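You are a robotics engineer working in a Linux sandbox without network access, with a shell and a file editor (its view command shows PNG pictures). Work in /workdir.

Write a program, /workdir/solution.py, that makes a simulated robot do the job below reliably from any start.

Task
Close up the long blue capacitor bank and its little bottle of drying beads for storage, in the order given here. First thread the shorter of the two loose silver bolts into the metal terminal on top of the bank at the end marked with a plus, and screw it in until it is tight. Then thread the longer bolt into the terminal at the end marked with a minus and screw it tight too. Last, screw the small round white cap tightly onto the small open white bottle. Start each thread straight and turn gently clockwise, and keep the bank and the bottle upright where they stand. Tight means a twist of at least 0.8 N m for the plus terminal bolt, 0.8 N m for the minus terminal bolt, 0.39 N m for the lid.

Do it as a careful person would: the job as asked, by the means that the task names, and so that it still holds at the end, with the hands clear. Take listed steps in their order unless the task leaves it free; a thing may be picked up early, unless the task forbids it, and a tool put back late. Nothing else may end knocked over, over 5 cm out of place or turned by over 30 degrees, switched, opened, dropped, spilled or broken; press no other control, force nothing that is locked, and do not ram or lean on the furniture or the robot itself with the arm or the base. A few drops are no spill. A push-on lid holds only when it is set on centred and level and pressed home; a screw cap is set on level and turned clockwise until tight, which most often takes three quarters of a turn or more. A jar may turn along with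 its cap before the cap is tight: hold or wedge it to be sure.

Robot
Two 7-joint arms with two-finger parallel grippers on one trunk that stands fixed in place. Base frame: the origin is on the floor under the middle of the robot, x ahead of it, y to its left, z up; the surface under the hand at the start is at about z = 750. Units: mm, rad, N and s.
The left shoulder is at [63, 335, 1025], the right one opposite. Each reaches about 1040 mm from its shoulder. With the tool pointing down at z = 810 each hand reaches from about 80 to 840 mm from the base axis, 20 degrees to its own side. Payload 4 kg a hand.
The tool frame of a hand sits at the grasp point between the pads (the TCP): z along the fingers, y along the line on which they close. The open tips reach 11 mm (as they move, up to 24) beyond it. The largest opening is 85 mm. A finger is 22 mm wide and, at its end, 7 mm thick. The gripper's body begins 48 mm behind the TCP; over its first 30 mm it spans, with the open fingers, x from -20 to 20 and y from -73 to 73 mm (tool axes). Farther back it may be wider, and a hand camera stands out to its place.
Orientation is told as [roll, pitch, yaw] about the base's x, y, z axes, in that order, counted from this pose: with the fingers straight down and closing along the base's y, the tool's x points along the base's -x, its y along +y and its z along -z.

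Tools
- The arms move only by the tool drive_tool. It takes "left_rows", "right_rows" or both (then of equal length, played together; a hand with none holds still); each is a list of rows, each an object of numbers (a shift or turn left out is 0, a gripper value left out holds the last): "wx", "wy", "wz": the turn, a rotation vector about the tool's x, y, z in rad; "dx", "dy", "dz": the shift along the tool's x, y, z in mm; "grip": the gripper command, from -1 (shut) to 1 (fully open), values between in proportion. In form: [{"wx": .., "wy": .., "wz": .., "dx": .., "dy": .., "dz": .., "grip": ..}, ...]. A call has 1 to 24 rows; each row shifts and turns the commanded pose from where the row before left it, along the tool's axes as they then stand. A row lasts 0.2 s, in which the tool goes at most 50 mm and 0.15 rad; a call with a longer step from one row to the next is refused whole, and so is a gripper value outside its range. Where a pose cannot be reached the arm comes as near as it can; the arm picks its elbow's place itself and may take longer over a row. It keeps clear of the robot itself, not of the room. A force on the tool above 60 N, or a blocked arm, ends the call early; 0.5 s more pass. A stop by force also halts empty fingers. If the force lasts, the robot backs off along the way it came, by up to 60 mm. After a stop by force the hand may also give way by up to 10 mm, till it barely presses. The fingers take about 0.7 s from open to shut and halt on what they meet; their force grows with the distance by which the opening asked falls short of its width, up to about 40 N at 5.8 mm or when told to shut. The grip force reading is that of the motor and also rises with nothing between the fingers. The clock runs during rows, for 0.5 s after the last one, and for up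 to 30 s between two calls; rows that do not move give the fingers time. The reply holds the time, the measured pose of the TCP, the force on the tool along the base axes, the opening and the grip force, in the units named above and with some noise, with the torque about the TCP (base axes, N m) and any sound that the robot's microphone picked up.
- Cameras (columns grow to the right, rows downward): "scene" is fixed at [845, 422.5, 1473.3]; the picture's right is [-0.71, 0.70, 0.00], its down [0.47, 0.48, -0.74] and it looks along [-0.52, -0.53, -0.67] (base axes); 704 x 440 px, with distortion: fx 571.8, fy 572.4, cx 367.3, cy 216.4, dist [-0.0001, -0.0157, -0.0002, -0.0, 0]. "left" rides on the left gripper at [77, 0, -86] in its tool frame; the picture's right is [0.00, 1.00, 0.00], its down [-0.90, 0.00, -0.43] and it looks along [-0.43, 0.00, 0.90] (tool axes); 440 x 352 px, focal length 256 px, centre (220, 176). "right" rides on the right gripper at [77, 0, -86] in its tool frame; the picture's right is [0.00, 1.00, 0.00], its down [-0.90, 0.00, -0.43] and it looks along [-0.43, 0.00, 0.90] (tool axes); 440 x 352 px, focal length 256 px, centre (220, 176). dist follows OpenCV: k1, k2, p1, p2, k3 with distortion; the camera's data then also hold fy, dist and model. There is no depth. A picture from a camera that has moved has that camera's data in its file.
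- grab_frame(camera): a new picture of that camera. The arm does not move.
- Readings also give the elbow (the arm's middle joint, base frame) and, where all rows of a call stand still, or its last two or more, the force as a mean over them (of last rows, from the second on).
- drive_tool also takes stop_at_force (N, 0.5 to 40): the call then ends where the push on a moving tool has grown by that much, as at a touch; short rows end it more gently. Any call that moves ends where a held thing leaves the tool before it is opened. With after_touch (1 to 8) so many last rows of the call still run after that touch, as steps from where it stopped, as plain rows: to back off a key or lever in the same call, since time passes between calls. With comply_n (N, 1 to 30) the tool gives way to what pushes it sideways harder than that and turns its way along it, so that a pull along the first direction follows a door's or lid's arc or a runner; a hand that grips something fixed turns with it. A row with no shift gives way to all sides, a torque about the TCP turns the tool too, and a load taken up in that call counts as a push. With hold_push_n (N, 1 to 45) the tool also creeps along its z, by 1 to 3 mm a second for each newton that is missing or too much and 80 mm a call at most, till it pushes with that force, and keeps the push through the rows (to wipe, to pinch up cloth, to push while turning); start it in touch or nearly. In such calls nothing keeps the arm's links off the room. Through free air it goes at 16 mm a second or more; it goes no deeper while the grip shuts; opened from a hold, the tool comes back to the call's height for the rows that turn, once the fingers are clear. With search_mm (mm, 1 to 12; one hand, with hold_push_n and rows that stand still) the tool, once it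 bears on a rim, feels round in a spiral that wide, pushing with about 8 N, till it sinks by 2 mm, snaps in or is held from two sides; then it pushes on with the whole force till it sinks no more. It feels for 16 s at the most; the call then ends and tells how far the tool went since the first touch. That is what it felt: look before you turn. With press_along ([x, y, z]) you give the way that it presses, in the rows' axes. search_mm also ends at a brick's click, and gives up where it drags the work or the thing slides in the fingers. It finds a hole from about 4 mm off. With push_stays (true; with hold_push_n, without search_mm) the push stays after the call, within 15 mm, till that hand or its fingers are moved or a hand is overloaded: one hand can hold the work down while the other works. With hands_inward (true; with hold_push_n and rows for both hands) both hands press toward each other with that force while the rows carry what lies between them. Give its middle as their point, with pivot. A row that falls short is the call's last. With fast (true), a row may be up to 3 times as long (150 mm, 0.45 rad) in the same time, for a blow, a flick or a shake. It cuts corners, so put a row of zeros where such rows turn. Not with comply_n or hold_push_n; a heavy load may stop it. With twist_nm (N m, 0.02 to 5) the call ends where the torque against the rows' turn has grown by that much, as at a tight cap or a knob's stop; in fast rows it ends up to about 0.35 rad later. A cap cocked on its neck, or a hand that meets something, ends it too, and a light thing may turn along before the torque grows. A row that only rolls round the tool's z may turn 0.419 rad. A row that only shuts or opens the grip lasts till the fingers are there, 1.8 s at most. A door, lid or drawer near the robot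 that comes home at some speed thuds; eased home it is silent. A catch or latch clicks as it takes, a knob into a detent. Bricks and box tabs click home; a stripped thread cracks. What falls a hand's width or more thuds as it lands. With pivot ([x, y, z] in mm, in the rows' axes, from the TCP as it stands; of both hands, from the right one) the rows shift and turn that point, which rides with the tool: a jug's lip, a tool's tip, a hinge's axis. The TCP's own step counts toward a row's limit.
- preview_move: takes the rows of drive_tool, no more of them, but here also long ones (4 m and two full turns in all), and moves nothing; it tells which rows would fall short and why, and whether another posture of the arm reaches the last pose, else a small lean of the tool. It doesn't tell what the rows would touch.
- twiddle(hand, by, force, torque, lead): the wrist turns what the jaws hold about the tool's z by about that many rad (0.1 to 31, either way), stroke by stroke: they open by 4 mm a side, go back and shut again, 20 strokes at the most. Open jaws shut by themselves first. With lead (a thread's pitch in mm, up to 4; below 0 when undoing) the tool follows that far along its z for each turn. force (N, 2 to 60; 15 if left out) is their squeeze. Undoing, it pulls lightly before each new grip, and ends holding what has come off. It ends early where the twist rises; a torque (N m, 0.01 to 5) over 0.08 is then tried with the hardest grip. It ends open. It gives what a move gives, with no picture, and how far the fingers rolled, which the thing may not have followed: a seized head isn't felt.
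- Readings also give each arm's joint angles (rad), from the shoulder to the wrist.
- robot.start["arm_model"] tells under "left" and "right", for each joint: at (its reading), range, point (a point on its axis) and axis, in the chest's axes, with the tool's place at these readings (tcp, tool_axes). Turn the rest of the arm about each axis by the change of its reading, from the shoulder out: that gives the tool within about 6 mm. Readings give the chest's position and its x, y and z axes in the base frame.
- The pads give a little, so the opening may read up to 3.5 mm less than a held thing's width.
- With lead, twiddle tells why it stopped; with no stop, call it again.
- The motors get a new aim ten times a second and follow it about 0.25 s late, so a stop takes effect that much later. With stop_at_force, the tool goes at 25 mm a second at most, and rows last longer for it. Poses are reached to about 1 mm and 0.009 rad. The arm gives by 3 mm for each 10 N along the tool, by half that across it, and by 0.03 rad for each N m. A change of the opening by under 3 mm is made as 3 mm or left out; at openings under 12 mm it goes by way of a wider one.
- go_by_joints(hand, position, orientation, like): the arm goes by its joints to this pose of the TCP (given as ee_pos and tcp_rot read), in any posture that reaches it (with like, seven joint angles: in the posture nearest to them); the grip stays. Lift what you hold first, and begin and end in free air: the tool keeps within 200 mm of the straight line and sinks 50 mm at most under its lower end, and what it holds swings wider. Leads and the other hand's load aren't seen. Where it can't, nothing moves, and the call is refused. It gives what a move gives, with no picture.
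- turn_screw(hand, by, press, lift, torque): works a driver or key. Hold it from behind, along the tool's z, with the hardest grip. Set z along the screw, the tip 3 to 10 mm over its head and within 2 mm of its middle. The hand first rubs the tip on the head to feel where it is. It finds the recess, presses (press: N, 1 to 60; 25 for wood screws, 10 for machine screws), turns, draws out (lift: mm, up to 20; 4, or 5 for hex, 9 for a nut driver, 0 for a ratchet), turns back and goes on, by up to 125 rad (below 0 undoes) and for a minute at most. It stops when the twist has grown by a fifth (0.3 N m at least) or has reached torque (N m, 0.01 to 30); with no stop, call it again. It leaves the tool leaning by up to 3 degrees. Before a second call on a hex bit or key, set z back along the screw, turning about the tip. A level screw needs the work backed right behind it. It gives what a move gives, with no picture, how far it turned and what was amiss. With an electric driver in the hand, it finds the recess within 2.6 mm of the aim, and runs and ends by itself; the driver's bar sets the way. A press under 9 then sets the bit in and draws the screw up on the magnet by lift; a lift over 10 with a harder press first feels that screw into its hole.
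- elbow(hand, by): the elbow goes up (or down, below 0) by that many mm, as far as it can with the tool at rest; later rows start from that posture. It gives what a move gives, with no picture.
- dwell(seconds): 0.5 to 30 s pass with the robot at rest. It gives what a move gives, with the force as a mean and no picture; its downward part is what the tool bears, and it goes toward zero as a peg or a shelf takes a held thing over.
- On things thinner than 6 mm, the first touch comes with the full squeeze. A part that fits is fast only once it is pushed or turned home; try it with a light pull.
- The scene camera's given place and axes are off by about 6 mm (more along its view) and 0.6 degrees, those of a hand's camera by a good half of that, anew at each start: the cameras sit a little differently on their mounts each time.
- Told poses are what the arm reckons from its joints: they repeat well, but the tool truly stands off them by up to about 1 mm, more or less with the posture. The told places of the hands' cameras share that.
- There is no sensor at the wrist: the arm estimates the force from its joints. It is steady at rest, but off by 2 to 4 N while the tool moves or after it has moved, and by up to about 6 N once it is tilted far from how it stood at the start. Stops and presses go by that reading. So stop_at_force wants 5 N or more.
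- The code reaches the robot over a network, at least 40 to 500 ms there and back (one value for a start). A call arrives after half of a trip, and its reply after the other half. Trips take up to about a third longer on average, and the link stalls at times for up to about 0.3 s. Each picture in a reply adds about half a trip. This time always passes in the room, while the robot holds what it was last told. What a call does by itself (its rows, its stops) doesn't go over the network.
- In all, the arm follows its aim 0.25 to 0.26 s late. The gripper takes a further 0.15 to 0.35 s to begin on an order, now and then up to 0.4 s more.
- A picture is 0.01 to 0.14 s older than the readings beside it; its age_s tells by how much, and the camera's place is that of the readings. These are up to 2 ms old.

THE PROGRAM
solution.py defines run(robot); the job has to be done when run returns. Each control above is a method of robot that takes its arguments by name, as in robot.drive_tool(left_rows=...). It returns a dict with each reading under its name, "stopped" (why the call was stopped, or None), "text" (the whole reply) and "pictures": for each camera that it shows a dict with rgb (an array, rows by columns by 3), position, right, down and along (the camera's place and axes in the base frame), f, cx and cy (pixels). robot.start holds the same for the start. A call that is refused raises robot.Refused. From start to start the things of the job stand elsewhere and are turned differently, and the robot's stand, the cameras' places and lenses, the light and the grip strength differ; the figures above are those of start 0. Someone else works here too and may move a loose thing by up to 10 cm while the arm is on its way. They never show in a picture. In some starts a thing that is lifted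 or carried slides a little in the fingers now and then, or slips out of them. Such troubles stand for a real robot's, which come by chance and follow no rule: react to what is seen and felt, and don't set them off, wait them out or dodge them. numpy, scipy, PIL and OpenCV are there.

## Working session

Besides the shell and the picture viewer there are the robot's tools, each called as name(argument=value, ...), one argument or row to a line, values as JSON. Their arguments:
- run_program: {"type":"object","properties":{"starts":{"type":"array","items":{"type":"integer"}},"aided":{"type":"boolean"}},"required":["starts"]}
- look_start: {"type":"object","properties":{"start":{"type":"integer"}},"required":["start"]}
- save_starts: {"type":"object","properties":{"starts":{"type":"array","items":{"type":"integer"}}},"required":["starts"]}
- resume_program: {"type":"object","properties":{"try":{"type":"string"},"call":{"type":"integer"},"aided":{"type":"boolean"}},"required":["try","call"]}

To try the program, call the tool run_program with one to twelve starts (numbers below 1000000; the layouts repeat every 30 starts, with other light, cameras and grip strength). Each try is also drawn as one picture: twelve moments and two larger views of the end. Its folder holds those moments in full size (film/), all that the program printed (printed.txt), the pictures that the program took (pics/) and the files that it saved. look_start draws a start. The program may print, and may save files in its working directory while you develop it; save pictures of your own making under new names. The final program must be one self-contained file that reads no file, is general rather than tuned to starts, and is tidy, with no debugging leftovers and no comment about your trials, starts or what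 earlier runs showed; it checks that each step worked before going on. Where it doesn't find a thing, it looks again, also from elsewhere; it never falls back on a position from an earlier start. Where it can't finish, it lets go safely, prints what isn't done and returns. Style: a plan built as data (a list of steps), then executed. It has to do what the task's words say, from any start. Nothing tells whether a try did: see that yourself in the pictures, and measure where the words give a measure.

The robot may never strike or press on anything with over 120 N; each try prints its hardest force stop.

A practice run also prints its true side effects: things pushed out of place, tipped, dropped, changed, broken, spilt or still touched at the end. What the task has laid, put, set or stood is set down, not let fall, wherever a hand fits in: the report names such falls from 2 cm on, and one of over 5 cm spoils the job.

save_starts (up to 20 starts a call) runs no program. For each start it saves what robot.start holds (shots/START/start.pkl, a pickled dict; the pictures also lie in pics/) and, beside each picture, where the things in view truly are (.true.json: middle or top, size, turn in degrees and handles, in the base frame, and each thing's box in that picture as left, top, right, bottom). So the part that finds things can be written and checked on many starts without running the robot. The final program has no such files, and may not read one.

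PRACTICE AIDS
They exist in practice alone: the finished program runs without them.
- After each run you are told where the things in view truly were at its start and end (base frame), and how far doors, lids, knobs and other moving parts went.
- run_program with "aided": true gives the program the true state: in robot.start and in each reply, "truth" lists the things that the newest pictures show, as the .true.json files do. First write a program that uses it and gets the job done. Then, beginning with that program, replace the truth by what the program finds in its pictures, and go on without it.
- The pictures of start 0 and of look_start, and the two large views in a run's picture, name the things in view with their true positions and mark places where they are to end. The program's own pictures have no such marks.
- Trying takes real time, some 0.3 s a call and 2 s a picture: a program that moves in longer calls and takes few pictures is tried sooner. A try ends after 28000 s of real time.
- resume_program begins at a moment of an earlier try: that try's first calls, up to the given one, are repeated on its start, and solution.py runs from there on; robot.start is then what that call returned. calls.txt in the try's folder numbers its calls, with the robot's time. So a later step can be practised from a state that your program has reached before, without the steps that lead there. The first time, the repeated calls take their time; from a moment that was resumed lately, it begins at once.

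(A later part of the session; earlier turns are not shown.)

```bash
cd /workdir; grep PROBE runs/051_start26[89]/log.txt | cut -c18-160 | head -40; cd dev; cat p_job.py
```

```text
/log.txt:PROBE off 0.0 11.0 0.87 31.7 106.0 []
/log.txt:PROBE off 0.0 12.0 0.88 31.7 106.0 []
/log.txt:PROBE off 0.0 12.0 0.88 31.6 106.0 []
/log.txt:PROBE off 0.05 12.0 1.08 32.1 106.0 []
/log.txt:PROBE off -0.05 12.0 0.98 31.5 106.0 []
/log.txt:PROBE off 0.1 12.0 0.93 31.7 106.0 []
/log.txt:PROBE off -0.1 12.0 0.92 31.5 106.0 []
/log.txt:PROBE slow 0.02 12.0 0.0 31.3 106.0 []
/log.txt:PROBE slow 0.02 12.0 0.0 32.3 106.0 []
/log.txt:PROBE mid 0.06 12.0 0.0 31.7 106.0 []
/log.txt:PROBE mid 0.06 12.0 0.0 31.5 106.0 []
/log.txt:PROBE quick 0.14 12.0 0.0 31.9 106.0 []
/log.txt:PROBE quick 0.14 12.0 0.0 32.4 106.0 []
/log.txt:PROBE fast 0.24 12.0 0.0 31.7 106.0 []
/log.txt:PROBE fast 0.24 12.0 0.0 31.6 106.0 []
/log.txt:PROBE off 0.0 10.0 0.49 37.1 -78.0 []
/log.txt:PROBE off 0.0 12.0 0.82 36.9 -78.0 []
/log.txt:PROBE off 0.0 12.0 0.8 36.9 -78.0 []
/log.txt:PROBE slow 0.02 12.0 0.0 36.3 -78.0 []
/log.txt:PROBE slow 0.02 13.0 0.0 36.8 -78.0 []
/log.txt:PROBE mid 0.06 13.0 0.0 36.8 -78.0 []
/log.txt:PROBE mid 0.06 12.0 0.0 37.0 -79.0 []
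/log.txt:PROBE quick 0.14 12.0 0.0 36.7 -79.0 []
/log.txt:PROBE quick 0.14 12.0 0.0 37.0 -79.0 []
/log.txt:PROBE off 0.05 12.0 0.63 36.5 -79.0 []
/log.txt:PROBE off -0.05 12.0 0.84 36.5 -79.0 []
/log.txt:PROBE off 0.1 12.0 0.82 36.9 -79.0 []
/log.txt:PROBE off -0.1 13.0 0.68 37.3 -79.0 []
/log.txt:PROBE fast 0.24 13.0 0.0 37.0 -79.0 []
/log.txt:PROBE fast 0.24 13.0 0.0 36.7 -79.0 []


def peak(twists):
    """The greatest mean of three readings in a row."""
    return np.convolve(twists, np.ones(3) / 3).max()


def ring(radius):
    return list(radius * heading(np.arange(6) * np.pi / 3))


def held_swing(arm, view, forward):
    """The turn by which the bolt in a hand has left the upright; forward is the camera's side of it."""
    span = BOLT_SPAN[arm.load.name]
    swing = bolt_swing(view, arm.position + arm.axes @ arm.load.centre + span * UP, span + 0.8, forward)  #D
    say("  swing", np.degrees(swing @ np.cross(forward, UP)), np.degrees(swing @ forward))  #D
    return bolt_swing(view, arm.position + arm.axes @ arm.load.centre + span * UP, span + 0.8, forward)


class Job(Table):
    """The work of the hands."""

    def __init__(self, robot):
        super().__init__(robot)
        self.stance, self.lean, self.to_turn = None, None, {}

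    def carrier(self):
        return next(arm for arm in self.arms if arm.load)

    def reach(self, arm, name, *how):
        """The best way for an arm to reach down to a thing; a way that comes near the clutter counts for less."""
        clear, close = (reach_down(arm, self.posts(without), self.places[name], *how) for without in ([name], [name, "clutter"]))
        return max(clear, close._replace(merit=0.1 * close.merit), key=by_score)

    def pick(self, name, locate, width, hanging, reach):
        """Take a thing from above; locate(view, guess, search) tells where it is, twice on the way down."""
        arm, axes, place = reach.arm, reach.axes, self.places[name]
        say("  pick", name, arm.name, reach.merit, "angle", np.degrees(bearing(axes[:, 0])), "dip", np.degrees(reach.dip), reach.depth)  #D
        self.park(self.other(arm))
        arm.grip(width + 17)
        self.travel(arm, place + reach.offset + (reach.depth + 47) * UP, axes, within=1.5)
        place = locate(arm.view(), place, 14)
        arm.move(place + reach.offset + (reach.depth + 15) * UP, axes, within=0.5)
        self.places[name] = place = locate(arm.view(), place, 4)
        arm.move(place + reach.offset, axes, step=5, within=0.5, stop_at_force=10)
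        arm.take(name, width)
        st(arm, "  gripped")  #D
        self.homes.setdefault(name, place)
        arm.load = Load(name, width, hanging, (self.places.pop(name), axes), (place - arm.position) @ arm.axes, np.eye(3))
        arm.rise(25)
        arm.check_load()

    def put_back(self, arm):
        place, axes = arm.load.origin
        axes = axes @ arm.load.righting
        with contextlib.suppress(Setback):
            self.travel(arm, place + 22 * UP - axes @ arm.load.centre, axes)
        for _ in range(8):
            if arm.feel_down(36):
                return

    def bolt_moves(self, bolt, arm, posts):
        """Merit, pick and set-down of the ways to bring a lying bolt home: upright, or lying so that it can be tipped up next."""
        axis, home, round_about = self.lying[bolt], self.homes[bolt], np.arange(24) * np.pi / 12
        washer = at_height(self.places[bolt] - (BOLT_LENGTH[bolt] / 2 - WASHER_UP) * axis, TABLE + WASHER_RADIUS)
        for slant, side in [(0.62, 1), (0.42, 1), (0.0, 1), (0.0, -1)]:
            dip = slant + np.arcsin(axis[2])
            centre = [4, 0, FINGERTIP - 7 * (1 - np.sin(slant)) / np.cos(slant)] - BOLT_SPAN[bolt] * UP @ pointing(0.0, dip)
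            taking = slanted_reach(arm, posts, washer, centre * [side, 1, 1], bearing(side * axis), QUARTER + slant)
            if slant:
                placing = slanted_reach(arm, posts, home, centre, round_about, dip)
            else:
                handy = slanted_reach(arm, posts, at_height(home, washer[2]), centre, round_about, QUARTER + 0.62)
                placing = slanted_reach(arm, posts, handy.point, centre * [side, 1, 1], bearing(side * handy.axes[:, 0]), QUARTER)
            yield (slant + 0.03) * taking.merit * placing.merit, arm, taking, placing, slant > 0

    def stand_bolt(self, bolt):
        """Stand a bolt that has fallen over where it stood at first."""
        for _ in range(3):
            if bolt not in self.lying:
                return
            ways = [(liking * merit, *way) for ignored, liking in [([bolt], 1.0), ([bolt, "clutter"], 0.02)] for arm in self.arms
                    for merit, *way in self.bolt_moves(bolt, arm, self.posts(ignored) + TRUNK)]
            merit, arm, taking, placing, upright = max(ways, key=by_score)
            say("  stand", merit, arm.name, upright, taking.point, np.degrees(bearing(self.lying[bolt])), taking.joints, placing.joints, np.degrees(bearing(placing.axes[:, 0])))  #D
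            if not merit:
                raise Setback(f"there is no room to take the lying {bolt}")
            self.carry_over(arm, bolt, taking, placing, upright)
            if not self.bolt_at(bolt, at_height(placing.point, TABLE), upright):
                raise Setback(f"the {bolt} did not stay as it was set down")
        raise Setback(f"the {bolt} cannot be stood up")

    def carry_over(self, arm, bolt, taking, placing, upright):
        """Take a bolt in one posture of the arm and set it down in another."""
        width = 2 * FLANGE_RADIUS
        self.park(self.other(arm))
        self.park(arm)
        arm.grip(width + 17)
        if not arm.swing_above(taking):
            raise OutOfReach(f"the {arm.name} arm cannot take the planned posture")
        arm.move(taking.position + 25 * UP, taking.axes, within=0.7, stop_at_force=15)
        arm.move(taking.position, taking.axes, step=5, within=0.5, stop_at_force=10)
        arm.take(bolt, width)
        st(arm, "  gripped")  #D
        arm.load = Load(bolt, width, 60.0, (placing.point, placing.axes), (taking.point - arm.position) @ arm.axes, np.eye(3))
        arm.rise(25)
        tr(self, arm.name, "terminal bolt")  #D
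        arm.move(at_height(arm.position, SWING_HEIGHT))
        arm.swing_above(placing)
        if upright:
            self.travel(arm, placing.position + 60 * UP, placing.axes)
            arm.load.allow_for(held_swing(arm, arm.view(), -heading(arm.angle)), arm.axes)
        tr(self, arm.name, "terminal bolt")  #D
        self.put_back(arm)
        st(arm, "  set down")  #D
        tr(self, arm.name, "terminal bolt")  #D
        arm.let_go()
        arm.move(arm.position - 40 * arm.axes[:, 2])
        tr(self, arm.name, "terminal bolt")  #D
        arm.move(at_height(arm.position, SWING_HEIGHT))
        arm.swing_upright(*arm.berth)

    def bolt_leans(self, bolt, terminal):
        found = [way for way in leans(self.arms, self.places[terminal] + (BOLT_LENGTH[bolt] + 12) * UP) if way[0] > 0]
        if not found:
            raise Hopeless(f"the {terminal} terminal is out of reach")
        return found

    def pick_bolt(self, bolt, terminal):
        """Take a bolt by the flange under its head, well down the pads, leaning where reach or room call for it."""
        if bolt in self.mounted:
            return
        length = BOLT_LENGTH[bolt]
        flange = length - FLANGE_DOWN
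        ways = [(merit * liking * reach.merit, reach, lean) for merit, arm, lean in self.bolt_leans(bolt, terminal)
                for depth, liking in GRIP_DEPTHS for reach in [self.reach(arm, bolt, flange - WASHER_UP, depth, lean.dip, 34)]]
        merit, reach, self.lean = max(ways, key=by_score)
        if not merit:
            raise Setback(f"there is no room to take the {bolt}")
        views = self.look_closely(self.places[bolt] - WASHER_UP * UP, SLANT, reach.arm)

        def locate(view, guess, search):
            _, foot, _ = bolt_match(views, guess - WASHER_UP * UP, length, search=search)
            score, seen, _ = bolt_match([view], foot, length, search=search)
            say("  locate", foot, score, seen - foot, [(c - foot)[:2].round(1).tolist() + [round(float(q), 2)] for v in views + [view] for c, q in [fit_outline(v, foot + WASHER_UP * UP, 4, WASHER_RADIUS)]])  #D
            if score < 0.12 or apart(seen, foot) > 4:
                raise Setback(f"the {bolt} is not where it was")
            return foot + WASHER_UP * UP

        self.pick(bolt, locate, 2 * FLANGE_RADIUS, flange, reach)

    def bolt_stroke(self, arm, hole):
        """First bearing, tool axes and length of a stroke that turns the held bolt, upright, on its hole."""
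        ways = []
        for stroke in (self.lean.stroke, QUARTER):
            for aside in np.arange(-3, 4) * 0.55:
                angles = arm.facing(hole) + aside + stroke * np.linspace(0.5, -0.5, 5)
                axes = pointing(angles, self.lean.dip) @ arm.load.righting
                ease = arm.ease(hole + (arm.hanging + 12) * UP - FINGERTIP * axes[..., 2], axes).min()
                ways.append((ease * stroke * (1 - 0.3 * abs(aside)) * (abs(aside) + stroke / 2 < 2.7), angles[0], axes[0], stroke))
        return max(ways, key=by_score)[1:]

    def start_bolt(self, bolt, terminal):
        """Stand the bolt on its hole, make sure by touch and sight that it is straight, and turn it until it catches."""
        if bolt in self.mounted:
            return
        arm, hole = self.carrier(), self.places[terminal]
        load = arm.load
        for attempt, offset in enumerate([0 * UP] * 6 + ring(2.2)):
            angle, axes, stroke = self.bolt_stroke(arm, hole)
            self.travel(arm, hole + (arm.hanging + 12) * UP - 35 * heading(angle) - FINGERTIP * axes[:, 2], axes, within=1.5)
            view = arm.view()
            self.places[terminal] = hole = sight(view, "terminal", hole, 14, TERMINAL_RADIUS)
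            tr(self, arm.name, terminal + " terminal bolt")  #D
            if attempt and load.allow_for(held_swing(arm, view, heading(angle)), axes):
                continue
            arm.move(hole + offset + (WASHER_UP + 15) * UP - axes @ load.centre, axes, within=0.7, stop_at_force=10)
            touched = arm.feel_down(29, force=7)
            slid = (arm.position + axes @ load.centre - hole)[2] - WASHER_UP
            st(arm, f"  touch slid {slid:.1f}")  #D
            load.centre = load.centre - touched * slid * UP @ axes
            tr(self, arm.name, terminal + " terminal bolt")  #D
            if touched and np.linalg.norm(held_swing(arm, arm.view(), heading(angle))) < 0.1:
                turned = arm.turn_about(hole + offset, stroke, hold_push_n=6, press_along=(-UP @ arm.axes).tolist())
                if self.thread_holds(arm):
                    arm.let_go()
                    self.mounted[bolt], self.to_turn[bolt] = terminal, 2 * np.pi * THREAD_TURNS - turned
                    return
            arm.rise(4)
        raise Setback("the thread did not catch")

    def thread_holds(self, arm):
        """Pull lightly on the held bolt: it has caught if it resists rather than rises."""
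        height = arm.position[2]
        st(arm, "  turned")  #D
        arm.drive([row(UP @ arm.axes)] * 9 + [{}])
        st(arm, "  pulled")  #D
        arm.check_load()
        if arm.position[2] - height + 0.25 * arm.read("contact_force")[2] > 2.5:
            return False
        arm.drive([row(-5 * UP @ arm.axes), {}])
        return True

    def run_down(self, bolt, terminal):
        """Turn a started bolt by its flange, stroke by stroke, for the length of its thread."""
        _, arm, lean = max(self.bolt_leans(bolt, terminal), key=by_score)
        hole = self.places[terminal]
        axes = pointing(arm.facing(hole) + lean.stroke / 2, lean.dip)
        position = hole + (BOLT_LENGTH[bolt] - THREAD_DEPTH - FLANGE_DOWN) * UP + (7 - FINGERTIP) * axes[:, 2]
        say("  lean", arm.name, np.degrees(lean.dip))  #D
        self.park(self.other(arm))
        arm.grip(31)
        self.travel(arm, position + 28 * UP, axes, within=1.0)
        arm.move(position, axes, step=5, stop_at_force=10)
        while self.to_turn[bolt] > 0.1:
            stroke = min(lean.stroke, self.to_turn[bolt])
            arm.move(position, axes, within=0.7)
            arm.take(bolt, 2 * FLANGE_RADIUS)
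            turned = arm.turn_about(hole, stroke, PITCH * stroke / (2 * np.pi))
            self.to_turn[bolt] = 0.0 if turned < stroke / 4 else self.to_turn[bolt] - turned
            st(arm, f"  stroke tw {arm.twist(hole):.2f} {yaws(self, arm)[:3]}")  #D
            arm.grip(31)
        arm.rise(35)
        self.places[terminal] = at_height(sight(arm.view(), "washer", at_height(hole, SEAT_Z), 9, WASHER_RADIUS), TERMINAL_Z)

    def take_stance(self, point, without, ways, liking=np.ones_like):
        """Choose how both hands work at point, and swing the holding one in, a little short of it."""
        for ignored in (without, without + ["clutter"]):
            posts = self.posts(ignored) + TRUNK
            found = [stance for hold, turnings in ways for stance in stances(self.arms, posts, point, hold, turnings, liking)]
            while found:
                stance = max(found, key=by_score)
                holder, hold = stance.holder, stance.hold
                self.park(stance.turner)
                self.park(holder)
                holder.grip(hold.opening)
                say("  stance", stance.merit, holder.name, np.degrees(stance.angle), np.degrees(np.array(stance.turning[:3])), stance.joints, stance.gateway)  #D
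                if holder.swing_to(*side_pose(point, stance.angle, hold, BACK_OFF, SWING_HEIGHT - hold.low), stance.joints):
                    self.stance = stance, point
                    holder.move(*side_pose(point, stance.angle, hold, BACK_OFF, 70))
                    holder.move(*side_pose(point, stance.angle, hold, BACK_OFF, 12), stop_at_force=15)
                    return stance
                found = [other for other in found if abs(other.joints - stance.joints).max() > 0.3]
        raise Setback("the arms find no way to work there together")

    def bring_turner(self, opening):
        """Bring the upper hand in past the holding one, to above the work; gives its axes."""
        stance, point = self.stance
        above, axes = tips_at(at_height(point, stance.hold.passing - FINGERTIP), stance.angle + stance.turning.first, stance.turning.dip)
        stance.turner.grip(opening)
        stance.turner.move(stance.gateway, axes)
        stance.turner.move(above, axes)
        return axes

    def leave_stance(self):
        (stance, point), self.stance = self.stance, None
        holder, turner = stance.holder, stance.turner
        for arm in (turner, holder):
            arm.let_go()
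        with contextlib.suppress(Setback):
            if apart(turner.position, point) < 100:
                turner.move(at_height(turner.position, stance.hold.passing))
                turner.move(stance.gateway)
            self.park(turner)
        holder.grip(stance.hold.opening)
        holder.move(side_pose(point, holder.angle, stance.hold, BACK_OFF, 12)[0])
        holder.move(at_height(holder.position, SWING_HEIGHT))
        holder.swing_upright(*holder.berth)

    def turn_stepwise(self, centres, gauge, steps, enough=np.inf):
        """Turn hands clockwise about their centres in small steps; gives what gauge reads after each."""
        twists = []
        while len(twists) < steps and peak(twists + [0]) < enough:
            if self.link.drive({arm: arm.rows_about(centre, 0.04, step=0.021) + [{}] * 3 for arm, centre in centres.items()}):
                raise Setback("a hand was stopped while it tightened")
            twists.append(gauge())
        say("   twists", np.array(twists), "peak", peak(twists), [float(arm.read("grasp_force")) for arm in self.arms], yaws(self, self.stance[0].turner))  #D
        return twists

    def tighten_bolt(self, bolt, terminal):
        """One hand's grip is too weak for the twist, so both take the washer, from the side and from above, and turn it."""
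        washer = at_height(self.places[terminal], SEAT_Z)
        stance = self.take_stance(at_height(washer, BANK_TOP + 1), [bolt], WASHER_WAYS)
        holder, turner, hold = stance.holder, stance.turner, stance.hold
        holder.move(*side_pose(washer, stance.angle, hold, 30, 12), within=1.0)
        centre = sight(holder.view(), "washer", washer, 5, WASHER_RADIUS)
        holder.move(*side_pose(centre, stance.angle, hold, 0, 5), step=12, within=0.6, stop_at_force=10)
        holder.touch_down(20)
        holder.rise(1)
        st(holder, "  side touch")  #D
        axes = self.bring_turner(hold.opening)
        turner.move(at_height(washer, BANK_TOP + 40) - FINGERTIP * axes[:, 2], axes, within=1.0, stop_at_force=10)
        turner.move(at_height(washer, BANK_TOP + 10) - FINGERTIP * axes[:, 2], axes, within=0.5, stop_at_force=10)
        turner.touch_down(24)
        turner.rise(1.6)
        st(turner, "  top touch")  #D
        twist = self.twist_washer({holder: centre, turner: washer}, hold)
        self.leave_stance()
        if not twist:
            self.to_turn[bolt] = 2 * np.pi
            raise Setback(f"the {bolt} still turns freely")
        if twist < BOLT_TWIST:
            print(f"The {bolt} is as tight as both hands can turn it, but they felt only {twist:.2f} N m.")

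    def twist_washer(self, centres, hold):
        """Turn with both hands, pass by pass, until the twist is ample or grows no more; gives the twist, zero if not seated."""
        angles, steps, peaks, idle = {arm: arm.angle for arm in centres}, int(hold.swing / 0.04), [], 0.0

        def sweep(enough=np.inf):
            twists = self.turn_stepwise(centres, lambda: sum(arm.twist(centre) for arm, centre in centres.items()) - idle, steps, enough)
            self.link.drive({arm: [grip_row(hold.opening), {}, {}] for arm in centres})
            self.link.drive({arm: arm.rows_about(centre, wrap(arm.angle - angles[arm])) + [{}] for arm, centre in centres.items()})
            return twists

        idle, ample = np.mean(sweep()), 1.45 * BOLT_TWIST
        for _ in range(12):
            for arm in centres:
                arm.take("washer", 2 * WASHER_RADIUS)
            peaks.append(peak(sweep(ample)))
            firm = sum(twist > 0.55 for twist in peaks)
            if max(peaks) >= ample or firm >= (3 if max(peaks) > BOLT_TWIST + 0.1 else 5):
                return max(peaks)
            if len(peaks) == 5 and not firm:
                break
        return 0.0

    def pick_cap(self):
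        """Note how the bottle stands, and take the cap with the arm that reaches both best."""
        if "cap" in self.mounted:
            return
        if not self.bottle_at(self.places["bottle"]):
            raise Setback("the bottle is not where it was")
        ways = [(reach.merit * self.over_bottle(arm).merit, reach) for arm in self.arms
                for reach in [self.reach(arm, "cap", 0, CAP_HEIGHT - 2, QUARTER, 48)]]
        merit, reach = max(ways, key=by_score)
        if not merit:
            raise Setback("neither arm reaches both the cap and the bottle")
        self.pick("cap", lambda view, *near: sight(view, "cap", *near, CAP_RADIUS), 2 * CAP_RADIUS, CAP_HEIGHT, reach)

    def over_bottle(self, arm):
        return self.reach(arm, "bottle", CAPPED_Z - MOUTH_Z, CAP_HEIGHT - 2, QUARTER, 45)

    def set_cap(self):
        """Set the cap level on the neck; the height at which it touches tells whether it sits over the rim or on it."""
        if "cap" in self.mounted:
            return
        arm, mouth = self.carrier(), self.places["bottle"]
        axes = self.over_bottle(arm).axes
        self.travel(arm, mouth + (CAP_HEIGHT + 62) * UP - axes @ arm.load.centre, axes, within=1.5)
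        view = arm.view()
        self.places["bottle"] = mouth = sight(view, "bottle", mouth, 10, *MOUTH_AXES)
        hand, held = arm.position, arm.axes @ arm.load.centre
        cap = sight(view, "cap", hand + held, 10, CAP_RADIUS) - hand
        if apart(cap, held) > 1.2:
            arm.move(mouth + 6 * axes[:, 1] + (CAP_HEIGHT + 12) * UP - held, axes, within=1.0, stop_at_force=15)
            arm.touch_down(24)
            held[2] = MOUTH_Z + CAP_HEIGHT - arm.position[2]
            st(arm, f"  rim: cap slid {(arm.axes @ arm.load.centre - held)[2]:.1f}")  #D
            arm.rise(3)
            cap = sight(view, "cap", hand + held, 10, CAP_RADIUS) - hand
        else:
            arm.move(mouth + (CAP_HEIGHT + 12) * UP - cap, axes, within=1.0, stop_at_force=15)
        for offset in [0 * UP, *ring(1.0), *ring(2.0), *ring(3.2)]:
            arm.move(mouth + offset + (CAP_HEIGHT + 3) * UP - cap, axes, step=5, within=0.5)
            arm.touch_down(22)
            st(arm, f"  cap top {arm.position[2] + cap[2]:.1f} off {(arm.position + cap - mouth)[:2].round(1)}")  #D
            if arm.position[2] + cap[2] < CAPPED_Z + 2.8:
                arm.let_go()
                self.mounted["cap"] = "bottle"
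                arm.rise(25)
                tr(self, arm.name, "lid", "bottle")  #D
                return
            arm.rise(3)
        raise Setback("the cap does not go over the neck")

    def bottle_askew(self, angle):
        """How far the bottle's long axis is turned from a holding hand's bearing."""
        return wrap(2 * (self.bottle_lie - angle)) / 2

    def hold_bottle(self):
        """Hold the bottle from the side, best so that its oval body wedges against the cap's turn, and come down round the cap."""
        def liking(angle):
            return 0.2 + 0.8 * ramp(abs(self.bottle_askew(angle - 0.44)), 1.05, 0.7)

        cap = at_height(self.places["bottle"], CAPPED_Z)
        stance = self.take_stance(at_height(cap, MOUTH_Z - 5), ["bottle", "cap"], [(BOTTLE_HOLD, CAP_TURNINGS)], liking)
        holder, turner, hold = stance.holder, stance.turner, stance.hold
        holder.move(*side_pose(cap, stance.angle, hold, 45, 12), within=1.0, stop_at_force=15)
        sight(holder.view(), "cap", cap, 8, CAP_RADIUS)
        holder.move(*side_pose(cap, stance.angle, hold), step=12, within=0.6, stop_at_force=10)
        holder.take("bottle", sum(BOTTLE_AXES), 10)
        st(holder, f"  side grip, askew {np.degrees(self.bottle_askew(stance.angle)):.0f}")  #D
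        axes = self.bring_turner(46)
        turner.move(cap + (FINGERTIP + 30) * UP, axes, within=1.0)
        cap = sight(turner.view(), "cap", cap, 8, CAP_RADIUS)
        self.places["bottle"] = at_height(cap, MOUTH_Z)
        tr(self, turner.name, "lid", "bottle")  #D
        turner.move(cap + (FINGERTIP - CAP_HEIGHT + 2.5) * UP, axes, step=10, within=0.5, stop_at_force=10)

    def screw_cap(self):
        """Turn the cap in strokes until it resists, then in small steps until it is tight."""
        stance, mouth = self.stance[0], self.places["bottle"]
        holder, turner, axes, idle = stance.holder, stance.turner, stance.turner.axes, 0.0

        def gauge():
            return (2 * turner.twist(mouth) - holder.twist(mouth)) / 3 - idle

        def regrip():
            turner.grip(44)
            turner.move(at_height(mouth, turner.position[2]), axes, within=0.7)
            turner.take("cap", 2 * CAP_RADIUS)

        idle = np.mean(self.turn_stepwise({turner: mouth}, gauge, 6))
        for _ in range(round(6 * np.pi / stance.turning.stroke)):
            regrip()
            stopped = turner.drive(turner.rows_about(mouth, stance.turning.stroke, step=0.1) + [{}], hold_push_n=6, twist_nm=0.3)
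            st(turner, f"  cap tw {gauge():.2f} {holder.opening} {yaws(self, turner)[3:]}")  #D
            if stopped or gauge() > 0.3:
                regrip()
                if peak(self.turn_stepwise({turner: mouth}, gauge, 14, 1.45 * CAP_TWIST)) > 1.15 * CAP_TWIST:
                    break
        else:
            raise Setback("the cap does not get tight")
        self.square_bottle()
        self.leave_stance()

    def square_bottle(self):
        """Turn the bottle back by its cap if it went round in the holding hand, whose opening tells by how much."""
        stance, (long, short) = self.stance[0], BOTTLE_AXES
        before = self.bottle_askew(stance.angle)
        askew = np.arcsin(np.sqrt(ramp(((stance.holder.opening + 0.7) / 2) ** 2, short ** 2, long ** 2)))
        turned = (np.copysign(askew * (askew > 0.25), before) - before + 2.4) % np.pi - 2.4
        stance.holder.grip(stance.hold.opening)
        if abs(turned) > 0.25:
            stance.turner.drive(stance.turner.rows_about(self.places["bottle"], turned, step=0.05) + [{}])
        say("  bottle turned", np.degrees(turned), yaws(self, stance.turner)[3:])  #D

    def back_off(self):
        """After a setback: put back what is carried, let go, and bring both hands clear."""
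        for arm in self.arms:
            if arm.still_holds():
                with contextlib.suppress(Setback):
                    self.put_back(arm)
            if arm.load:
                self.lost[arm.load.name] = arm.position
            arm.let_go()
        if self.stance:
            with contextlib.suppress(Setback):
                self.leave_stance()
        for arm in sorted(self.arms, key=lambda arm: arm.position[2], reverse=True):
            with contextlib.suppress(Setback):
                self.park(arm)


Step = collections.namedtuple("Step", "stage words action things", defaults=[()])

PLAN = [
    Step("search", "look over the table", Job.survey),
    Step("search", "find the cap", Job.find_cap),
    Step("left camera", "calibrate the left camera", Job.calibrate, ("left",)),
    Step("right camera", "calibrate the right camera", Job.calibrate, ("right",)),
    Step("search", "find the bank", Job.find_bank),
    Step("signs", "read the signs on the bank", Job.read_signs),
    Step("search", "find the bottle", Job.find_bottle),
    Step("search", "find the long bolt", Job.find_bolt, ("long bolt",)),
    Step("search", "find the short bolt", Job.find_bolt, ("short bolt",)),
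    Step("search", "note what else is on the table", Job.find_clutter),
    Step("search", "stand the short bolt up if it lies", Job.stand_bolt, ("short bolt",)),
    Step("search", "stand the long bolt up if it lies", Job.stand_bolt, ("long bolt",)),
    Step("plus", "pick up the short bolt", Job.pick_bolt, ("short bolt", "plus")),
    Step("plus", "thread the short bolt into the plus terminal", Job.start_bolt, ("short bolt", "plus")),
    Step("plus", "screw the short bolt in", Job.run_down, ("short bolt", "plus")),
    Step("plus", "tighten the short bolt", Job.tighten_bolt, ("short bolt", "plus")),
    Step("minus", "pick up the long bolt", Job.pick_bolt, ("long bolt", "minus")),
    Step("minus", "thread the long bolt into the minus terminal", Job.start_bolt, ("long bolt", "minus")),
    Step("minus", "screw the long bolt in", Job.run_down, ("long bolt", "minus")),
    Step("minus", "tighten the long bolt", Job.tighten_bolt, ("long bolt", "minus")),
    Step("cap", "pick up the cap", Job.pick_cap),
    Step("cap", "set the cap on the bottle", Job.set_cap),
    Step("cap", "take hold of the bottle", Job.hold_bottle),
    Step("cap", "screw the cap tight", Job.screw_cap),
]


def run(robot):
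    """Work through the plan; a setback calls for a new search and for the steps of its own stage again."""
    job, done, setbacks = Job(robot), set(), collections.Counter()
    hook(job, robot)  #D
    while len(done) < len(PLAN):
        step = next(step for step in PLAN if step not in done)
        say("STEP", job.link.readings["t"], step.words)  #D
        try:
            step.action(job, *step.things)
            done.add(step)
        except Setback as trouble:
            print(f"Could not {step.words}: {trouble}.")
            say("SETBACK", trouble)  #D
            job.back_off()
            setbacks[step] += 1
            if setbacks[step] == TRIES or isinstance(trouble, Hopeless):
                left = [other.words for other in PLAN[PLAN.index(step):] if other not in done]
                print(f"Not done: {'; '.join(left)}.")
                return
            done -= {other for other in PLAN if other.stage in ("search", step.stage)}
    print("Both bolts and the cap are screwed on.")
```

```bash
cd /workdir/dev; cat p_head.py p_arm.py p_table.py
```

```text
"""Screw two bolts into a capacitor bank and a cap onto a bottle. Units: mm, rad, N, N m."""
import collections
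import contextlib
import dataclasses
import functools
import itertools
import operator

import cv2
import numpy as np
from scipy.optimize import least_squares
from scipy.spatial.transform import Rotation

TABLE, NEAR_EDGE = 750.0, 130.0
BANK_TOP, BANK_RADIUS, SIGN_INWARD = TABLE + 140.0, 31.0, 49.0
TERMINAL_Z, TERMINAL_RADIUS, TERMINAL_SPAN = TABLE + 143.0, 11.0, 326.0
BOLT_LENGTH = {"short bolt": 52.0, "long bolt": 68.0}
WASHER_UP, WASHER_RADIUS, FLANGE_DOWN, FLANGE_RADIUS = 9.3, 14.0, 7.0, 8.6
BOLT_SPAN = {name: length - FLANGE_DOWN - WASHER_UP for name, length in BOLT_LENGTH.items()}
PITCH, THREAD_DEPTH, THREAD_TURNS = 1.25, 8.0, 6.1
SEAT_Z = TERMINAL_Z + WASHER_UP - THREAD_DEPTH
CAP_HEIGHT, CAP_RADIUS = 12.0, 15.3
MOUTH_Z, MOUTH_AXES, BOTTLE_AXES = TABLE + 64.0, (10.5, 7.0), (20.5, 14.0)
NECK_AXES, CAPPED_Z = (12.0, 8.7), MOUTH_Z + 6.5

FINGERTIP, PAD_HALF_WIDTH, WRIST_BACK, CAMERA = 23.5, 11.0, 310.0, np.array([77.0, 0.0, -86.0])
STRETCH, FARTHEST_LOOK, SLANT, STEEP = (258.0, 728.0), 640.0, 0.65, 0.2
BACK_OFF, SWING_HEIGHT = 70.0, TABLE + 310.0
BOLT_TWIST, CAP_TWIST, TRIES = 0.8, 0.39, 5
OUTLOOKS = ([(490, 420, 0), (330, 280, -90), (440, 230, 0), (600, 170, 0), (400, -20, -90)],
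            [(490, -330, 0), (330, -280, 90), (440, -200, 0), (600, -130, 0), (400, -60, 90)])
TRUNK = [(np.array([x, y]), np.array([back, y]), 50.0, top)
         for x, back, y, top in [(20, -400, 0, 2000), (60, 60, 330, 1025), (60, 60, -330, 1025)]]
UP = np.array([0.0, 0.0, 1.0])
QUARTER = np.pi / 2
by_score = operator.itemgetter(0)


class Setback(Exception):
    """A step did not work out; it may be tried again."""


class OutOfReach(Setback):
    """An arm fell short of a pose."""


class Hopeless(Setback):
    """A step cannot be done from where the robot stands."""


def turn(vector):
    return Rotation.from_rotvec(vector).as_matrix()


def turn_of(matrix):
    return Rotation.from_matrix(matrix).as_rotvec()


def heading(angle):
    angle = np.asarray(angle, float)
    return np.stack([np.cos(angle), np.sin(angle), 0 * angle], -1)


def bearing(vector):
    return np.arctan2(vector[..., 1], vector[..., 0])


def at_height(point, z):
    return np.array([point[0], point[1], z], float)


def apart(a, b):
    return np.hypot(a[0] - b[0], a[1] - b[1])


def wrap(angle):
    return (angle + np.pi) % (2 * np.pi) - np.pi


def ramp(value, zero, one):
    return np.clip((value - zero) / (one - zero), 0, 1)


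def unit(vector):
    return vector / np.linalg.norm(vector)


def rigid(matrix):
    u, _, vt = np.linalg.svd(np.array(matrix, float))
    return u @ vt


def pointing(angle, dip=QUARTER):
    """Tool axes that point along a bearing, dip below level, with the camera above or ahead."""
    x = np.sin(dip) * heading(angle) + np.cos(dip) * UP
    z = np.cos(dip) * heading(angle) - np.sin(dip) * UP
    return np.stack([x, np.cross(z, x), z], -1)


BODY_BALLS = np.array(
    [(0, 51, -62, 17), (0, -51, -62, 17), (0, 0, -62, 20), (0, 0, -125, 42), (80, 0, -100, 24), (0, 0, -175, 46), (55, 0, -160, 30)]
    + [(43 * np.cos(t), 43 * np.sin(t), -92, 11) for t in np.arange(12) * np.pi / 6])
JOINT_FREEDOM = np.array([1, 1, 0.1, 1, 1, 1, 1])


def off_line(points, start, end):
    """Level offset of points from the line between start and end."""
    along, offset = np.subtract(end, start)[:2], points[..., :2] - start[:2]
    return offset - np.clip(offset @ along / (along @ along + 1e-9), 0, 1)[..., None] * along


def beside(points, start, end):
    return np.linalg.norm(off_line(points, start, end), axis=-1)


def clearance(balls, posts, table=True):
    """Least gap between balls (x, y, z, radius) and upright posts and walls or the table."""
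    gap = balls[..., 2] - (TABLE if table else -np.inf)
    for start, end, radius, top in posts:
        out, above = beside(balls, start, end) - radius, balls[..., 2] - top
        gap = np.minimum(gap, np.where((out > 0) & (above > 0), np.hypot(out, above), np.maximum(out, above)))
    return (gap - balls[..., 3]).min(-1)


def hand_balls(position, axes, opening):
    """Balls that fill the hand: first four for the fingers, then the body with its camera."""
    fingers = [(0, side * (opening / 2 + out), z, 11) for side in (1, -1) for out, z in [(-2, 8), (19, -23)]]
    balls = np.r_[fingers, BODY_BALLS]
    centres = position[..., None, :] + balls[:, :3] @ np.swapaxes(axes, -1, -2)
    return np.concatenate([centres, np.broadcast_to(balls[:, 3:], centres.shape[:-1] + (1,))], -1)


def roll_pitch_yaw(axes):
    return Rotation.from_matrix(axes @ np.diag([-1.0, 1.0, -1.0])).as_euler("xyz").tolist()


def row(shift=(0, 0, 0), rotation=(0, 0, 0)):
    return dict(zip(("dx", "dy", "dz", "wx", "wy", "wz"), map(float, (*shift, *rotation))))


def grip_row(opening):
    return {"grip": float(np.clip(opening / 42.5 - 1, -1, 1))}


class Link:
    """The line to the robot, with the newest readings."""

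    def __init__(self, robot):
        self.robot, self.readings = robot, robot.start

    def call(self, tool, **arguments):
        try:
            self.readings = getattr(self.robot, tool)(**arguments)
        except self.robot.Refused as reason:
            raise Setback(f"the robot refused: {reason}") from reason
        return self.readings

    def drive(self, rows, **options):
        """Play rows ({arm: rows}); tells whether the call was stopped early."""
        count = max(map(len, rows.values()))
        for first in range(0, count, 24):
            part = {f"{arm.name}_rows": (own + [{}] * (count - len(own)))[first:first + 24] for arm, own in rows.items()}
            if self.call("drive_tool", **part, **options)["stopped"]:
                return True
        return False


class Arm:
    """One arm with its joint model, its gripper and its camera."""

    def __init__(self, link, name):
        self.link, self.name, self.camera_error, self.load = link, name, np.zeros(6), None
        start = link.robot.start
        model, chest, axes = start["arm_model"][name], np.array(start["chest position"]), np.array(start["chest axes"])
        self.rest, self.limits = np.array(model["at"]), np.array(model["range"]).T
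        self.pivots, self.hinges = np.array(model["point"]) @ axes + chest, np.array(model["axis"]) @ axes
        self.rest_tcp, self.rest_axes = np.array(model["tcp"]) @ axes + chest, rigid(np.array(model["tool_axes"]) @ axes).T
        self.shoulder, self.spin = self.pivots[1], np.sign(self.hinges[6] @ self.rest_axes[:, 2])
        berth = np.array([480.0, 1.75 * self.shoulder[1], SWING_HEIGHT])
        self.berth = berth, pointing(self.facing(berth))

    def read(self, what):
        return np.array(self.link.readings[f"{self.name}_{what}"], float)

    @property
    def position(self):
        return self.read("ee_pos")

    @property
    def axes(self):
        return Rotation.from_euler("xyz", self.read("tcp_rot")).as_matrix() @ np.diag([-1.0, 1.0, -1.0])

    @property
    def opening(self):
        return float(self.read("opening"))

    @property
    def hanging(self):
        """How far a held thing may reach below the fingertips, should it slide."""
        return self.load.hanging if self.load else 0.0

    def still_holds(self):
        return self.load is not None and self.opening > self.load.width - 5

    def check_load(self):
        if self.load and not self.still_holds():
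            raise Setback(f"the {self.load.name} slipped from the fingers")

    def view(self):
        return View(self.link.robot.grab_frame(camera=self.name)["pictures"][self.name], self.camera_error)

    @property
    def angle(self):
        """The bearing of the camera's side of the hand."""
        return bearing(np.cross(self.axes[:, 1], -UP))

    def twist(self, point):
        """The clockwise torque that the hand puts on what it holds, about the upright line through point."""
        return self.read("wrist_torque")[2] + np.cross(self.position - point, self.read("contact_force"))[2] / 1000

    def facing(self, point):
        return bearing(point - self.shoulder)

    def ease(self, position, axes):
        """Zero for a pose out of reach, else about one: less if the arm has to stretch or fold far."""
        stretch = np.linalg.norm(position - WRIST_BACK * axes[..., 2] - self.shoulder, axis=-1)
        return ramp(stretch, STRETCH[0], 300) * (stretch < STRETCH[1]) * (1 - 0.1 * ramp(stretch, 450, STRETCH[1]))

    def frames(self, joints):
        """TCP, tool axes, joint pivots and joint hinges for each row of joint angles."""
        rotation, shift, pivots, hinges = np.eye(3)[None], np.zeros((len(joints), 3)), [], []
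        for pivot, hinge, angles in zip(self.pivots, self.hinges, (joints - self.rest).T):
            pivots.append(rotation @ pivot + shift)
            rotation = rotation @ turn(np.outer(angles, hinge))
            hinges.append(rotation @ hinge)
            shift = pivots[-1] - rotation @ pivot
        return rotation @ self.rest_tcp + shift, rotation @ self.rest_axes, np.stack(pivots, 1), np.stack(hinges, 1)

    def solve(self, positions, axes, joints, rounds=40):
        """Joint angles that reach the poses from the given ones, and which of them do."""
        for _ in range(rounds):
            tcp, tool, pivots, hinges = self.frames(joints)
            error = np.c_[(positions - tcp) / 400, turn_of(axes @ np.swapaxes(tool, 1, 2))]
            moves = np.concatenate([np.cross(hinges, tcp[:, None] - pivots) / 400, hinges], -1) * JOINT_FREEDOM[:, None]
            step = (moves @ np.linalg.solve(np.swapaxes(moves, 1, 2) @ moves + 0.002 * np.eye(6), error[..., None]))[..., 0]
            step /= np.maximum(abs(step).max(1, keepdims=True) / 0.4, 1)
            joints = np.clip(joints + step * JOINT_FREEDOM, self.limits[0] + 0.04, self.limits[1] - 0.04)
        return joints, abs(error).max(1) < 0.004

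    def follow(self, poses, scatter):
        """Joint angles along a series of poses, sought from a raised elbow, and which series are reached."""
        position, axes = poses[0]
        joints = scatter + [0, 0.6, 0, 1.6, 0, 0.6, 0]
        facing = self.facing(position - WRIST_BACK * axes[..., 2])
        joints[:, 0] -= self.spin * facing
        joints[:, 6] -= self.spin * wrap(bearing(np.cross(axes[..., 1], -UP)) - facing)
        series, reached = [], True
        for pose in poses:
            joints, there = self.solve(*pose, joints)
            reached = reached & there & (abs(joints - series[-1]).max(1) < 1.8 if series else True)
            series.append(joints)
        return series, reached

    def slack(self, series):
        return np.min([np.minimum(joints - self.limits[0], self.limits[1] - joints).min(1) for joints in series], 0)

    def link_balls(self, joints):
        """Balls that fill the upper arm, the forearm and the wrist."""
        pivots = self.frames(joints)[2]
        centres = np.stack([pivots[:, i] + share * (pivots[:, j] - pivots[:, i])
                            for i, j, count in ((1, 3, 6), (3, 5, 5), (5, 6, 3)) for share in np.arange(count) / count][3:], 1)
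        return np.concatenate([centres, np.full(centres.shape[:-1] + (1,), 50.0)], -1)

    def rows_to(self, position, axes, step=40.0):
        """Rows for a straight move; the wrist rolls the way that its last joint allows."""
        start, now = self.position, self.axes
        change = now.T @ axes
        roll = np.arctan2(change[1, 0] - change[0, 1], change[0, 0] + change[1, 1])
        swing = turn_of(change @ turn(-roll * UP))
        last = self.read("joint angles")[6] + self.spin * (roll - now[2, 2] * wrap(self.facing(position) - self.facing(start)))
        roll += self.spin * (wrap(last) - last)
        count = int(max(np.linalg.norm(position - start) / step, np.hypot(roll, np.linalg.norm(swing)) / 0.14)) + 1
        path = [now @ turn(swing * i / count) @ turn(roll * UP * i / count) for i in range(count + 1)]
        return [row(a.T @ (position - start) / count, turn_of(a.T @ b)) for a, b in zip(path, path[1:])]

    def rows_about(self, point, angle, sink=0.0, step=0.14):
        """Rows that turn the tool clockwise about the upright line through point."""
        count = int(abs(angle) / step) + 1
        offset = self.position - point
        shift = turn(-angle / count * UP) @ offset - offset - sink / count * UP
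        return [row(shift @ self.axes, -angle / count * UP @ self.axes)] * count

    def drive(self, rows, **options):
        return self.link.drive({self: rows}, **options)

    def turn_about(self, point, angle, sink=0.0, **options):
        """Turn clockwise about the upright line through point; gives how far the hand got."""
        before = self.angle
        self.drive(self.rows_about(point, angle, sink), **options)
        return wrap(before - self.angle - angle / 2) + angle / 2

    def move(self, position, axes=None, step=40.0, within=None, **options):
        """Go straight to a pose; with within, correct until the TCP is that near."""
        axes = self.axes if axes is None else axes
        for _ in range(4):
            if self.drive(self.rows_to(position, axes, step) + [{}], **options):
                raise Setback(f"the {self.name} hand was {self.link.readings['stopped']}")
            miss = np.linalg.norm(self.position - position)
            if miss < (within or 4.0):
                break
        if miss > 8:
            raise OutOfReach(f"the {self.name} hand cannot reach {np.round(position)}")

    def feel_down(self, most, force=5.0):
        """Go down until the fingertips, or what they hold, meet something; tells whether they did."""
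        self.check_load()
        count = min(int(most), 24)
        touched = self.drive([row(-most / count * UP @ self.axes)] * count, stop_at_force=force)
        self.check_load()
        return touched

    def touch_down(self, most):
        if not self.feel_down(most):
            raise Setback(f"the {self.name} hand met nothing on its way down")

    def rise(self, height):
        count = int(height / 10) + 1
        self.drive([row(height / count * UP @ self.axes)] * count + [{}])

    def grip(self, opening):
        self.drive([grip_row(opening), {}, {}])
        return self.opening

    def take(self, what, width, tolerance=2.5):
        if abs(self.grip(0) - width) > tolerance:
            raise Setback(f"the {self.name} hand missed the {what}")

    def let_go(self):
        held, self.load = self.load, None
        if held or self.read("grasp_force") > 5 or self.opening < 5:
            self.grip(self.opening + 14)

    def swing_to(self, position, axes, joints):
        """Change over to a planned posture in free air; tells whether the robot did."""
        try:
            self.link.call("go_by_joints", hand=self.name, position=position.tolist(),
                           orientation=roll_pitch_yaw(axes), like=joints.tolist())
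        except Setback:
            return False
        return np.linalg.norm(self.position - position) < 15

    def swing_above(self, way):
        return self.swing_to(at_height(way.position, SWING_HEIGHT), way.axes, way.joints)

    def swing_upright(self, position, axes):
        """Go to a pose in free air with the elbow raised, where all joints have room."""
        joints = self.follow([(position[None], axes[None])], np.zeros((1, 7)))[0][0][0]
        if abs(joints - self.read("joint angles")).max() < 0.9 or not self.swing_to(position, axes, joints):
            self.move(position, axes)


class Table:
    """What is known of the things on the table, and how the arms get about among them and look at them."""

    def __init__(self, robot):
        self.link = Link(robot)
        self.arms = Arm(self.link, "left"), Arm(self.link, "right")
        self.places, self.mounted, self.homes, self.lost, self.lying = {}, {}, {}, {}, {}
        self.clutter, self.pictures, self.first_views, self.surveys, self.bottle_lie = [], [], None, 0, 0.0

    def other(self, arm):
        return self.arms[arm is self.arms[0]]

    def posts(self, without=()):
        """What stands on the table, as upright posts and walls: start, end, radius, top."""
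        sizes = {name: (WASHER_RADIUS, length - WASHER_UP) for name, length in BOLT_LENGTH.items()}
        sizes.update(cap=(CAP_RADIUS, 0.0), bottle=(BOTTLE_AXES[0], 10.0))
        places = {**self.places, **{name: self.places[base] + WASHER_UP * UP for name, base in self.mounted.items()}}
        posts = [(places[name], places[name], radius, places[name][2] + rise)
                 for name, (radius, rise) in sizes.items() if name in places and name not in without]
        if "plus" in places:
            unseen = max(BOLT_LENGTH.get(name, 0.0) for name in ["bank", *self.lost])
            posts.append((places["plus"], places["minus"], BANK_RADIUS, TERMINAL_Z + unseen))
        return posts + ([] if "clutter" in without else [(point, point, 8.0, TABLE + 110) for point in self.clutter])

    def floor(self, start, end):
        """The lowest TCP height at which an empty upright hand passes from start to end."""
        path = np.linspace(start, end, 20)
        tops = [top for a, b, radius, top in self.posts() if beside(path, a, b).min() < radius + 110]
        return max(tops + [TABLE + 70 if "plus" in self.places else TERMINAL_Z]) + FINGERTIP + 12

    def travel(self, arm, position, axes, **options):
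        """Up, across and down."""
        height = self.floor(arm.position, position) + arm.hanging
        if arm.position[2] < height - 3:
            arm.move(at_height(arm.position, height))
        if position[2] < height - 3:
            arm.move(at_height(position, height), axes)
        arm.move(position, axes, **options)

    def park(self, arm):
        if apart(arm.position, arm.berth[0]) > 20:
            with contextlib.suppress(OutOfReach):
                self.travel(arm, *arm.berth)
            arm.swing_upright(*arm.berth)

    def views(self):
        return [View(picture, arm.camera_error) for arm, picture in self.pictures]

    def look(self, arm):
        """A new view, kept for the search for things."""
        view = arm.view()
        self.pictures.append((arm, view.picture))
        return view

    def look_closely(self, point, slant, arm=None):
        """Two views of point from just above it, from either side; beside the bank they run along its wall."""
        arm = arm or min(self.arms, key=lambda arm: apart(arm.shoulder, point))
        self.park(self.other(arm))
        away, views = off_line(point, self.places["plus"], self.places["minus"]), []
        angle = bearing(away) if BANK_RADIUS < np.linalg.norm(away) < 160 else arm.facing(point) + 0.5 * np.sin(self.surveys - 1)
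        height = self.floor(point, point) + 25
        for side in (-1, 1):
            axes = pointing(angle + side * QUARTER)
            place = at_height(point + (slant * (height - CAMERA[2] - point[2]) - CAMERA[0]) * axes[:, 0], height)
            place += min(0, FARTHEST_LOOK - apart(place, arm.shoulder)) * heading(arm.facing(place))
            with contextlib.suppress(OutOfReach):
                self.travel(arm, place, axes)
            views.append(self.look(arm))
        return views

    def survey(self):
        """Take pictures from high above; each further survey takes them from other places."""
        self.pictures = []
        if not self.surveys:
            for arm in self.arms:
                self.pictures.append((arm, self.link.robot.start["pictures"][arm.name]))
                arm.swing_upright(*arm.berth)
        shift = min(self.surveys, 1) * heading(2.4 * self.surveys)
        self.surveys += 1
        for arm, outlooks in zip(self.arms, OUTLOOKS):
            self.park(self.other(arm))
            for x, y, degrees in outlooks:
                with contextlib.suppress(OutOfReach):
                    self.travel(arm, [x, y, SWING_HEIGHT + 10] + 40 * shift, pointing(np.radians(degrees) + 0.5 * shift[1]))
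                self.look(arm)

    def find_cap(self):
        """Find the cap on the table or, once it has been handled, on the bottle."""
        views = self.views()
        score, place = max(candidates(views, "cap") + [(0.0, None)], key=by_score)
        say("  cap", score, place)  #D
        if score > 0.35:
            self.places["cap"] = place
            self.mounted.pop("cap", None)
            self.lost.pop("cap", None)
        elif "cap" not in self.places and "cap" not in self.mounted:
            if "bottle" not in self.places or support(views, "capped bottle", at_height(self.places["bottle"], CAPPED_Z)) < 0.25:
                raise Setback("the cap is not to be seen")
            self.mounted["cap"] = "bottle"

    def calibrate(self, hand):
        """Find how a hand's camera sits on its mount by looking at the cap from six sides."""
        arm = self.arms[hand == "right"]
        self.park(self.other(arm))
        cap, views, centres = self.places["cap"], [], []
        for side, back, aside, rise in [(1, 60, 0, 120), (1, 10, -60, 0), (1, 10, 60, 0), (-1, 10, -60, 0), (-1, 10, 60, 0), (-1, 60, 0, 120)]:
            axes = pointing(arm.facing(cap) + side * QUARTER)
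            self.travel(arm, at_height(cap - axes @ [back, aside, 0], self.floor(cap, cap) + rise), axes)
            views.append(self.look(arm))
            centres.append(sight(views[-1], "cap", cap, 25, CAP_RADIUS))
        error, cap, misfit = mount_error(views, centres)
        say("CAL", hand, error * [1, 1, 1, 1000, 1000, 1000], cap, misfit)  #D
        if misfit > 1.0:
            raise Setback("the sightings of the cap disagree")
        arm.camera_error, self.places["cap"] = error, cap

    def find_bank(self):
        """Find both terminals; once their signs are known, each keeps the name of the nearer old place."""
        views, known = self.views(), [self.places[end] for end in ("plus", "minus") if end in self.places]
        found = candidates(views, "terminal") + (candidates(views, "washer") if known else [])
        say("  bank", [(round(float(s), 2), p.round().tolist()) for s, p in found if s > 0.12])  #D
        pairs = [(one * two, a, b) for one, a in found for two, b in found
                 if min(one, two) > 0.15 and abs(apart(a, b) - TERMINAL_SPAN) < 8
                 and (not known or apart(a, known[0]) < apart(b, known[0]))]
        if pairs:
            ends = max(pairs, key=by_score)[1:]
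            if not known or max(map(apart, ends, known)) > 4:
                self.places["plus"], self.places["minus"] = (at_height(end, TERMINAL_Z) for end in ends)
        elif not any(score > 0.3 and apart(place, end) < 4 for score, place in found for end in known):
            raise Setback("the bank's terminals are not to be seen")

    def read_signs(self):
        ends = [self.places["plus"], self.places["minus"]]
        bars = [cross_bar(self.look_closely(end, 0.55), end, other) for end, other in (ends, ends[::-1])]
        say("  signs", np.array(bars))  #D
        if max(bars) < 0.35 or min(bars) > 0.5 * max(bars):
            raise Setback("the signs on the bank cannot be told apart")
        self.places["plus"], self.places["minus"] = ends if bars[0] > bars[1] else ends[::-1]

    def find_bottle(self):
        """Try the likeliest spots, and the bottle's last known place."""
        views, capped = self.views(), "cap" in self.mounted
        found = [bottle_match(views, place, capped) for place in spots(views, "capped bottle" if capped else "bottle")]
        say("  bottles", sorted([(round(float(s), 2), p[:2].round().tolist()) for s, p, _ in found], reverse=True)[:3])  #D
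        likely = [place for score, place, _ in sorted(found, key=by_score, reverse=True)[:3] if score > 0.1]
        if not any(map(self.bottle_at, likely + [place for name, place in self.places.items() if name == "bottle"])):
            raise Setback("the bottle is not to be seen")

    def bottle_at(self, place):
        """Look from close by whether the bottle is at place; if so, note where and how it stands."""
        score, mouth, lie = bottle_match(self.look_closely(place, STEEP), place, "cap" in self.mounted)
        say("  bottle", place, score, mouth, np.degrees(lie))  #D
        if score > 0.35:
            self.places["bottle"], self.bottle_lie = mouth, lie
        return score > 0.35

    def look_where_lost(self, name):
        """Take pictures on both sides of where a thing left the fingers."""
        if name in self.lost:
            across = np.cross(UP, unit(self.places["plus"] - self.places["minus"]))
            for side in (-70, 70):
                self.look_closely(at_height(self.lost[name], TABLE) + side * across, SLANT)

    def bolt_spots(self, views, bolt):
        """Whether it would stand there, and the points to try for a bolt: on the table and, once it has been handled, elsewhere."""
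        def ranked(points, z, search):
            found = [bolt_match(views, at_height(point, z), BOLT_LENGTH[bolt], search=search)[:2] for point in points]
            return distinct([match for match in found if match[0] > 0.11], 12)

        yield True, ranked(spots(views, "bolt"), TABLE, 8)
        if bolt in self.homes:
            yield False, fresh_spots(self.first_views, views)
            yield True, ranked(np.linspace(self.places["plus"], self.places["minus"], 8), BANK_TOP, 25)

    def find_bolt(self, bolt):
        """Find a bolt by its outline."""
        if bolt in self.mounted:
            return
        self.places.pop(bolt, None)
        self.look_where_lost(bolt)
        taken = [self.places[self.mounted.get(name, name)] for name in ("cap", "bottle", *self.mounted)]
        for upright, feet in self.bolt_spots(self.views(), bolt):
            for foot in [foot for foot in feet if all(apart(foot, place) > 22 for place in taken)][:4]:
                if self.bolt_at(bolt, foot, upright):
                    return
        raise Setback(f"the {bolt} is not to be seen")

    def bolt_at(self, bolt, foot, upright):
        """Look from close by whether this bolt, not the one of the other length, is at foot; if so, note where and how."""
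        views = self.look_closely(foot, SLANT if upright else STEEP)
        matches = {name: bolt_match(views, foot, length, upright, 8 if upright else 45) for name, length in BOLT_LENGTH.items()}
        say("  " + bolt, upright, foot, {k: round(float(v[0]), 2) for k, v in matches.items()})  #D
        score, foot, axis = matches.pop(bolt)
        if score < max(0.26, 0.08 + matches.popitem()[1][0]):
            return False
        self.places[bolt], self.lying[bolt] = foot + WASHER_UP * UP, axis
        self.lost.pop(bolt, None)
        if upright:
            del self.lying[bolt]
        return True

    def find_clutter(self):
        self.first_views = self.first_views or self.views()
        points = other_things(self.views(), self.places.get("cap", self.places["bottle"]))
        for start, end, radius, _ in self.posts(["clutter"]):
            points = points[beside(points, start, end) > radius + 42]
        self.clutter = list(points)
        say("  clutter", len(points), {k: v.round(1).tolist() for k, v in self.places.items()})  #D
```

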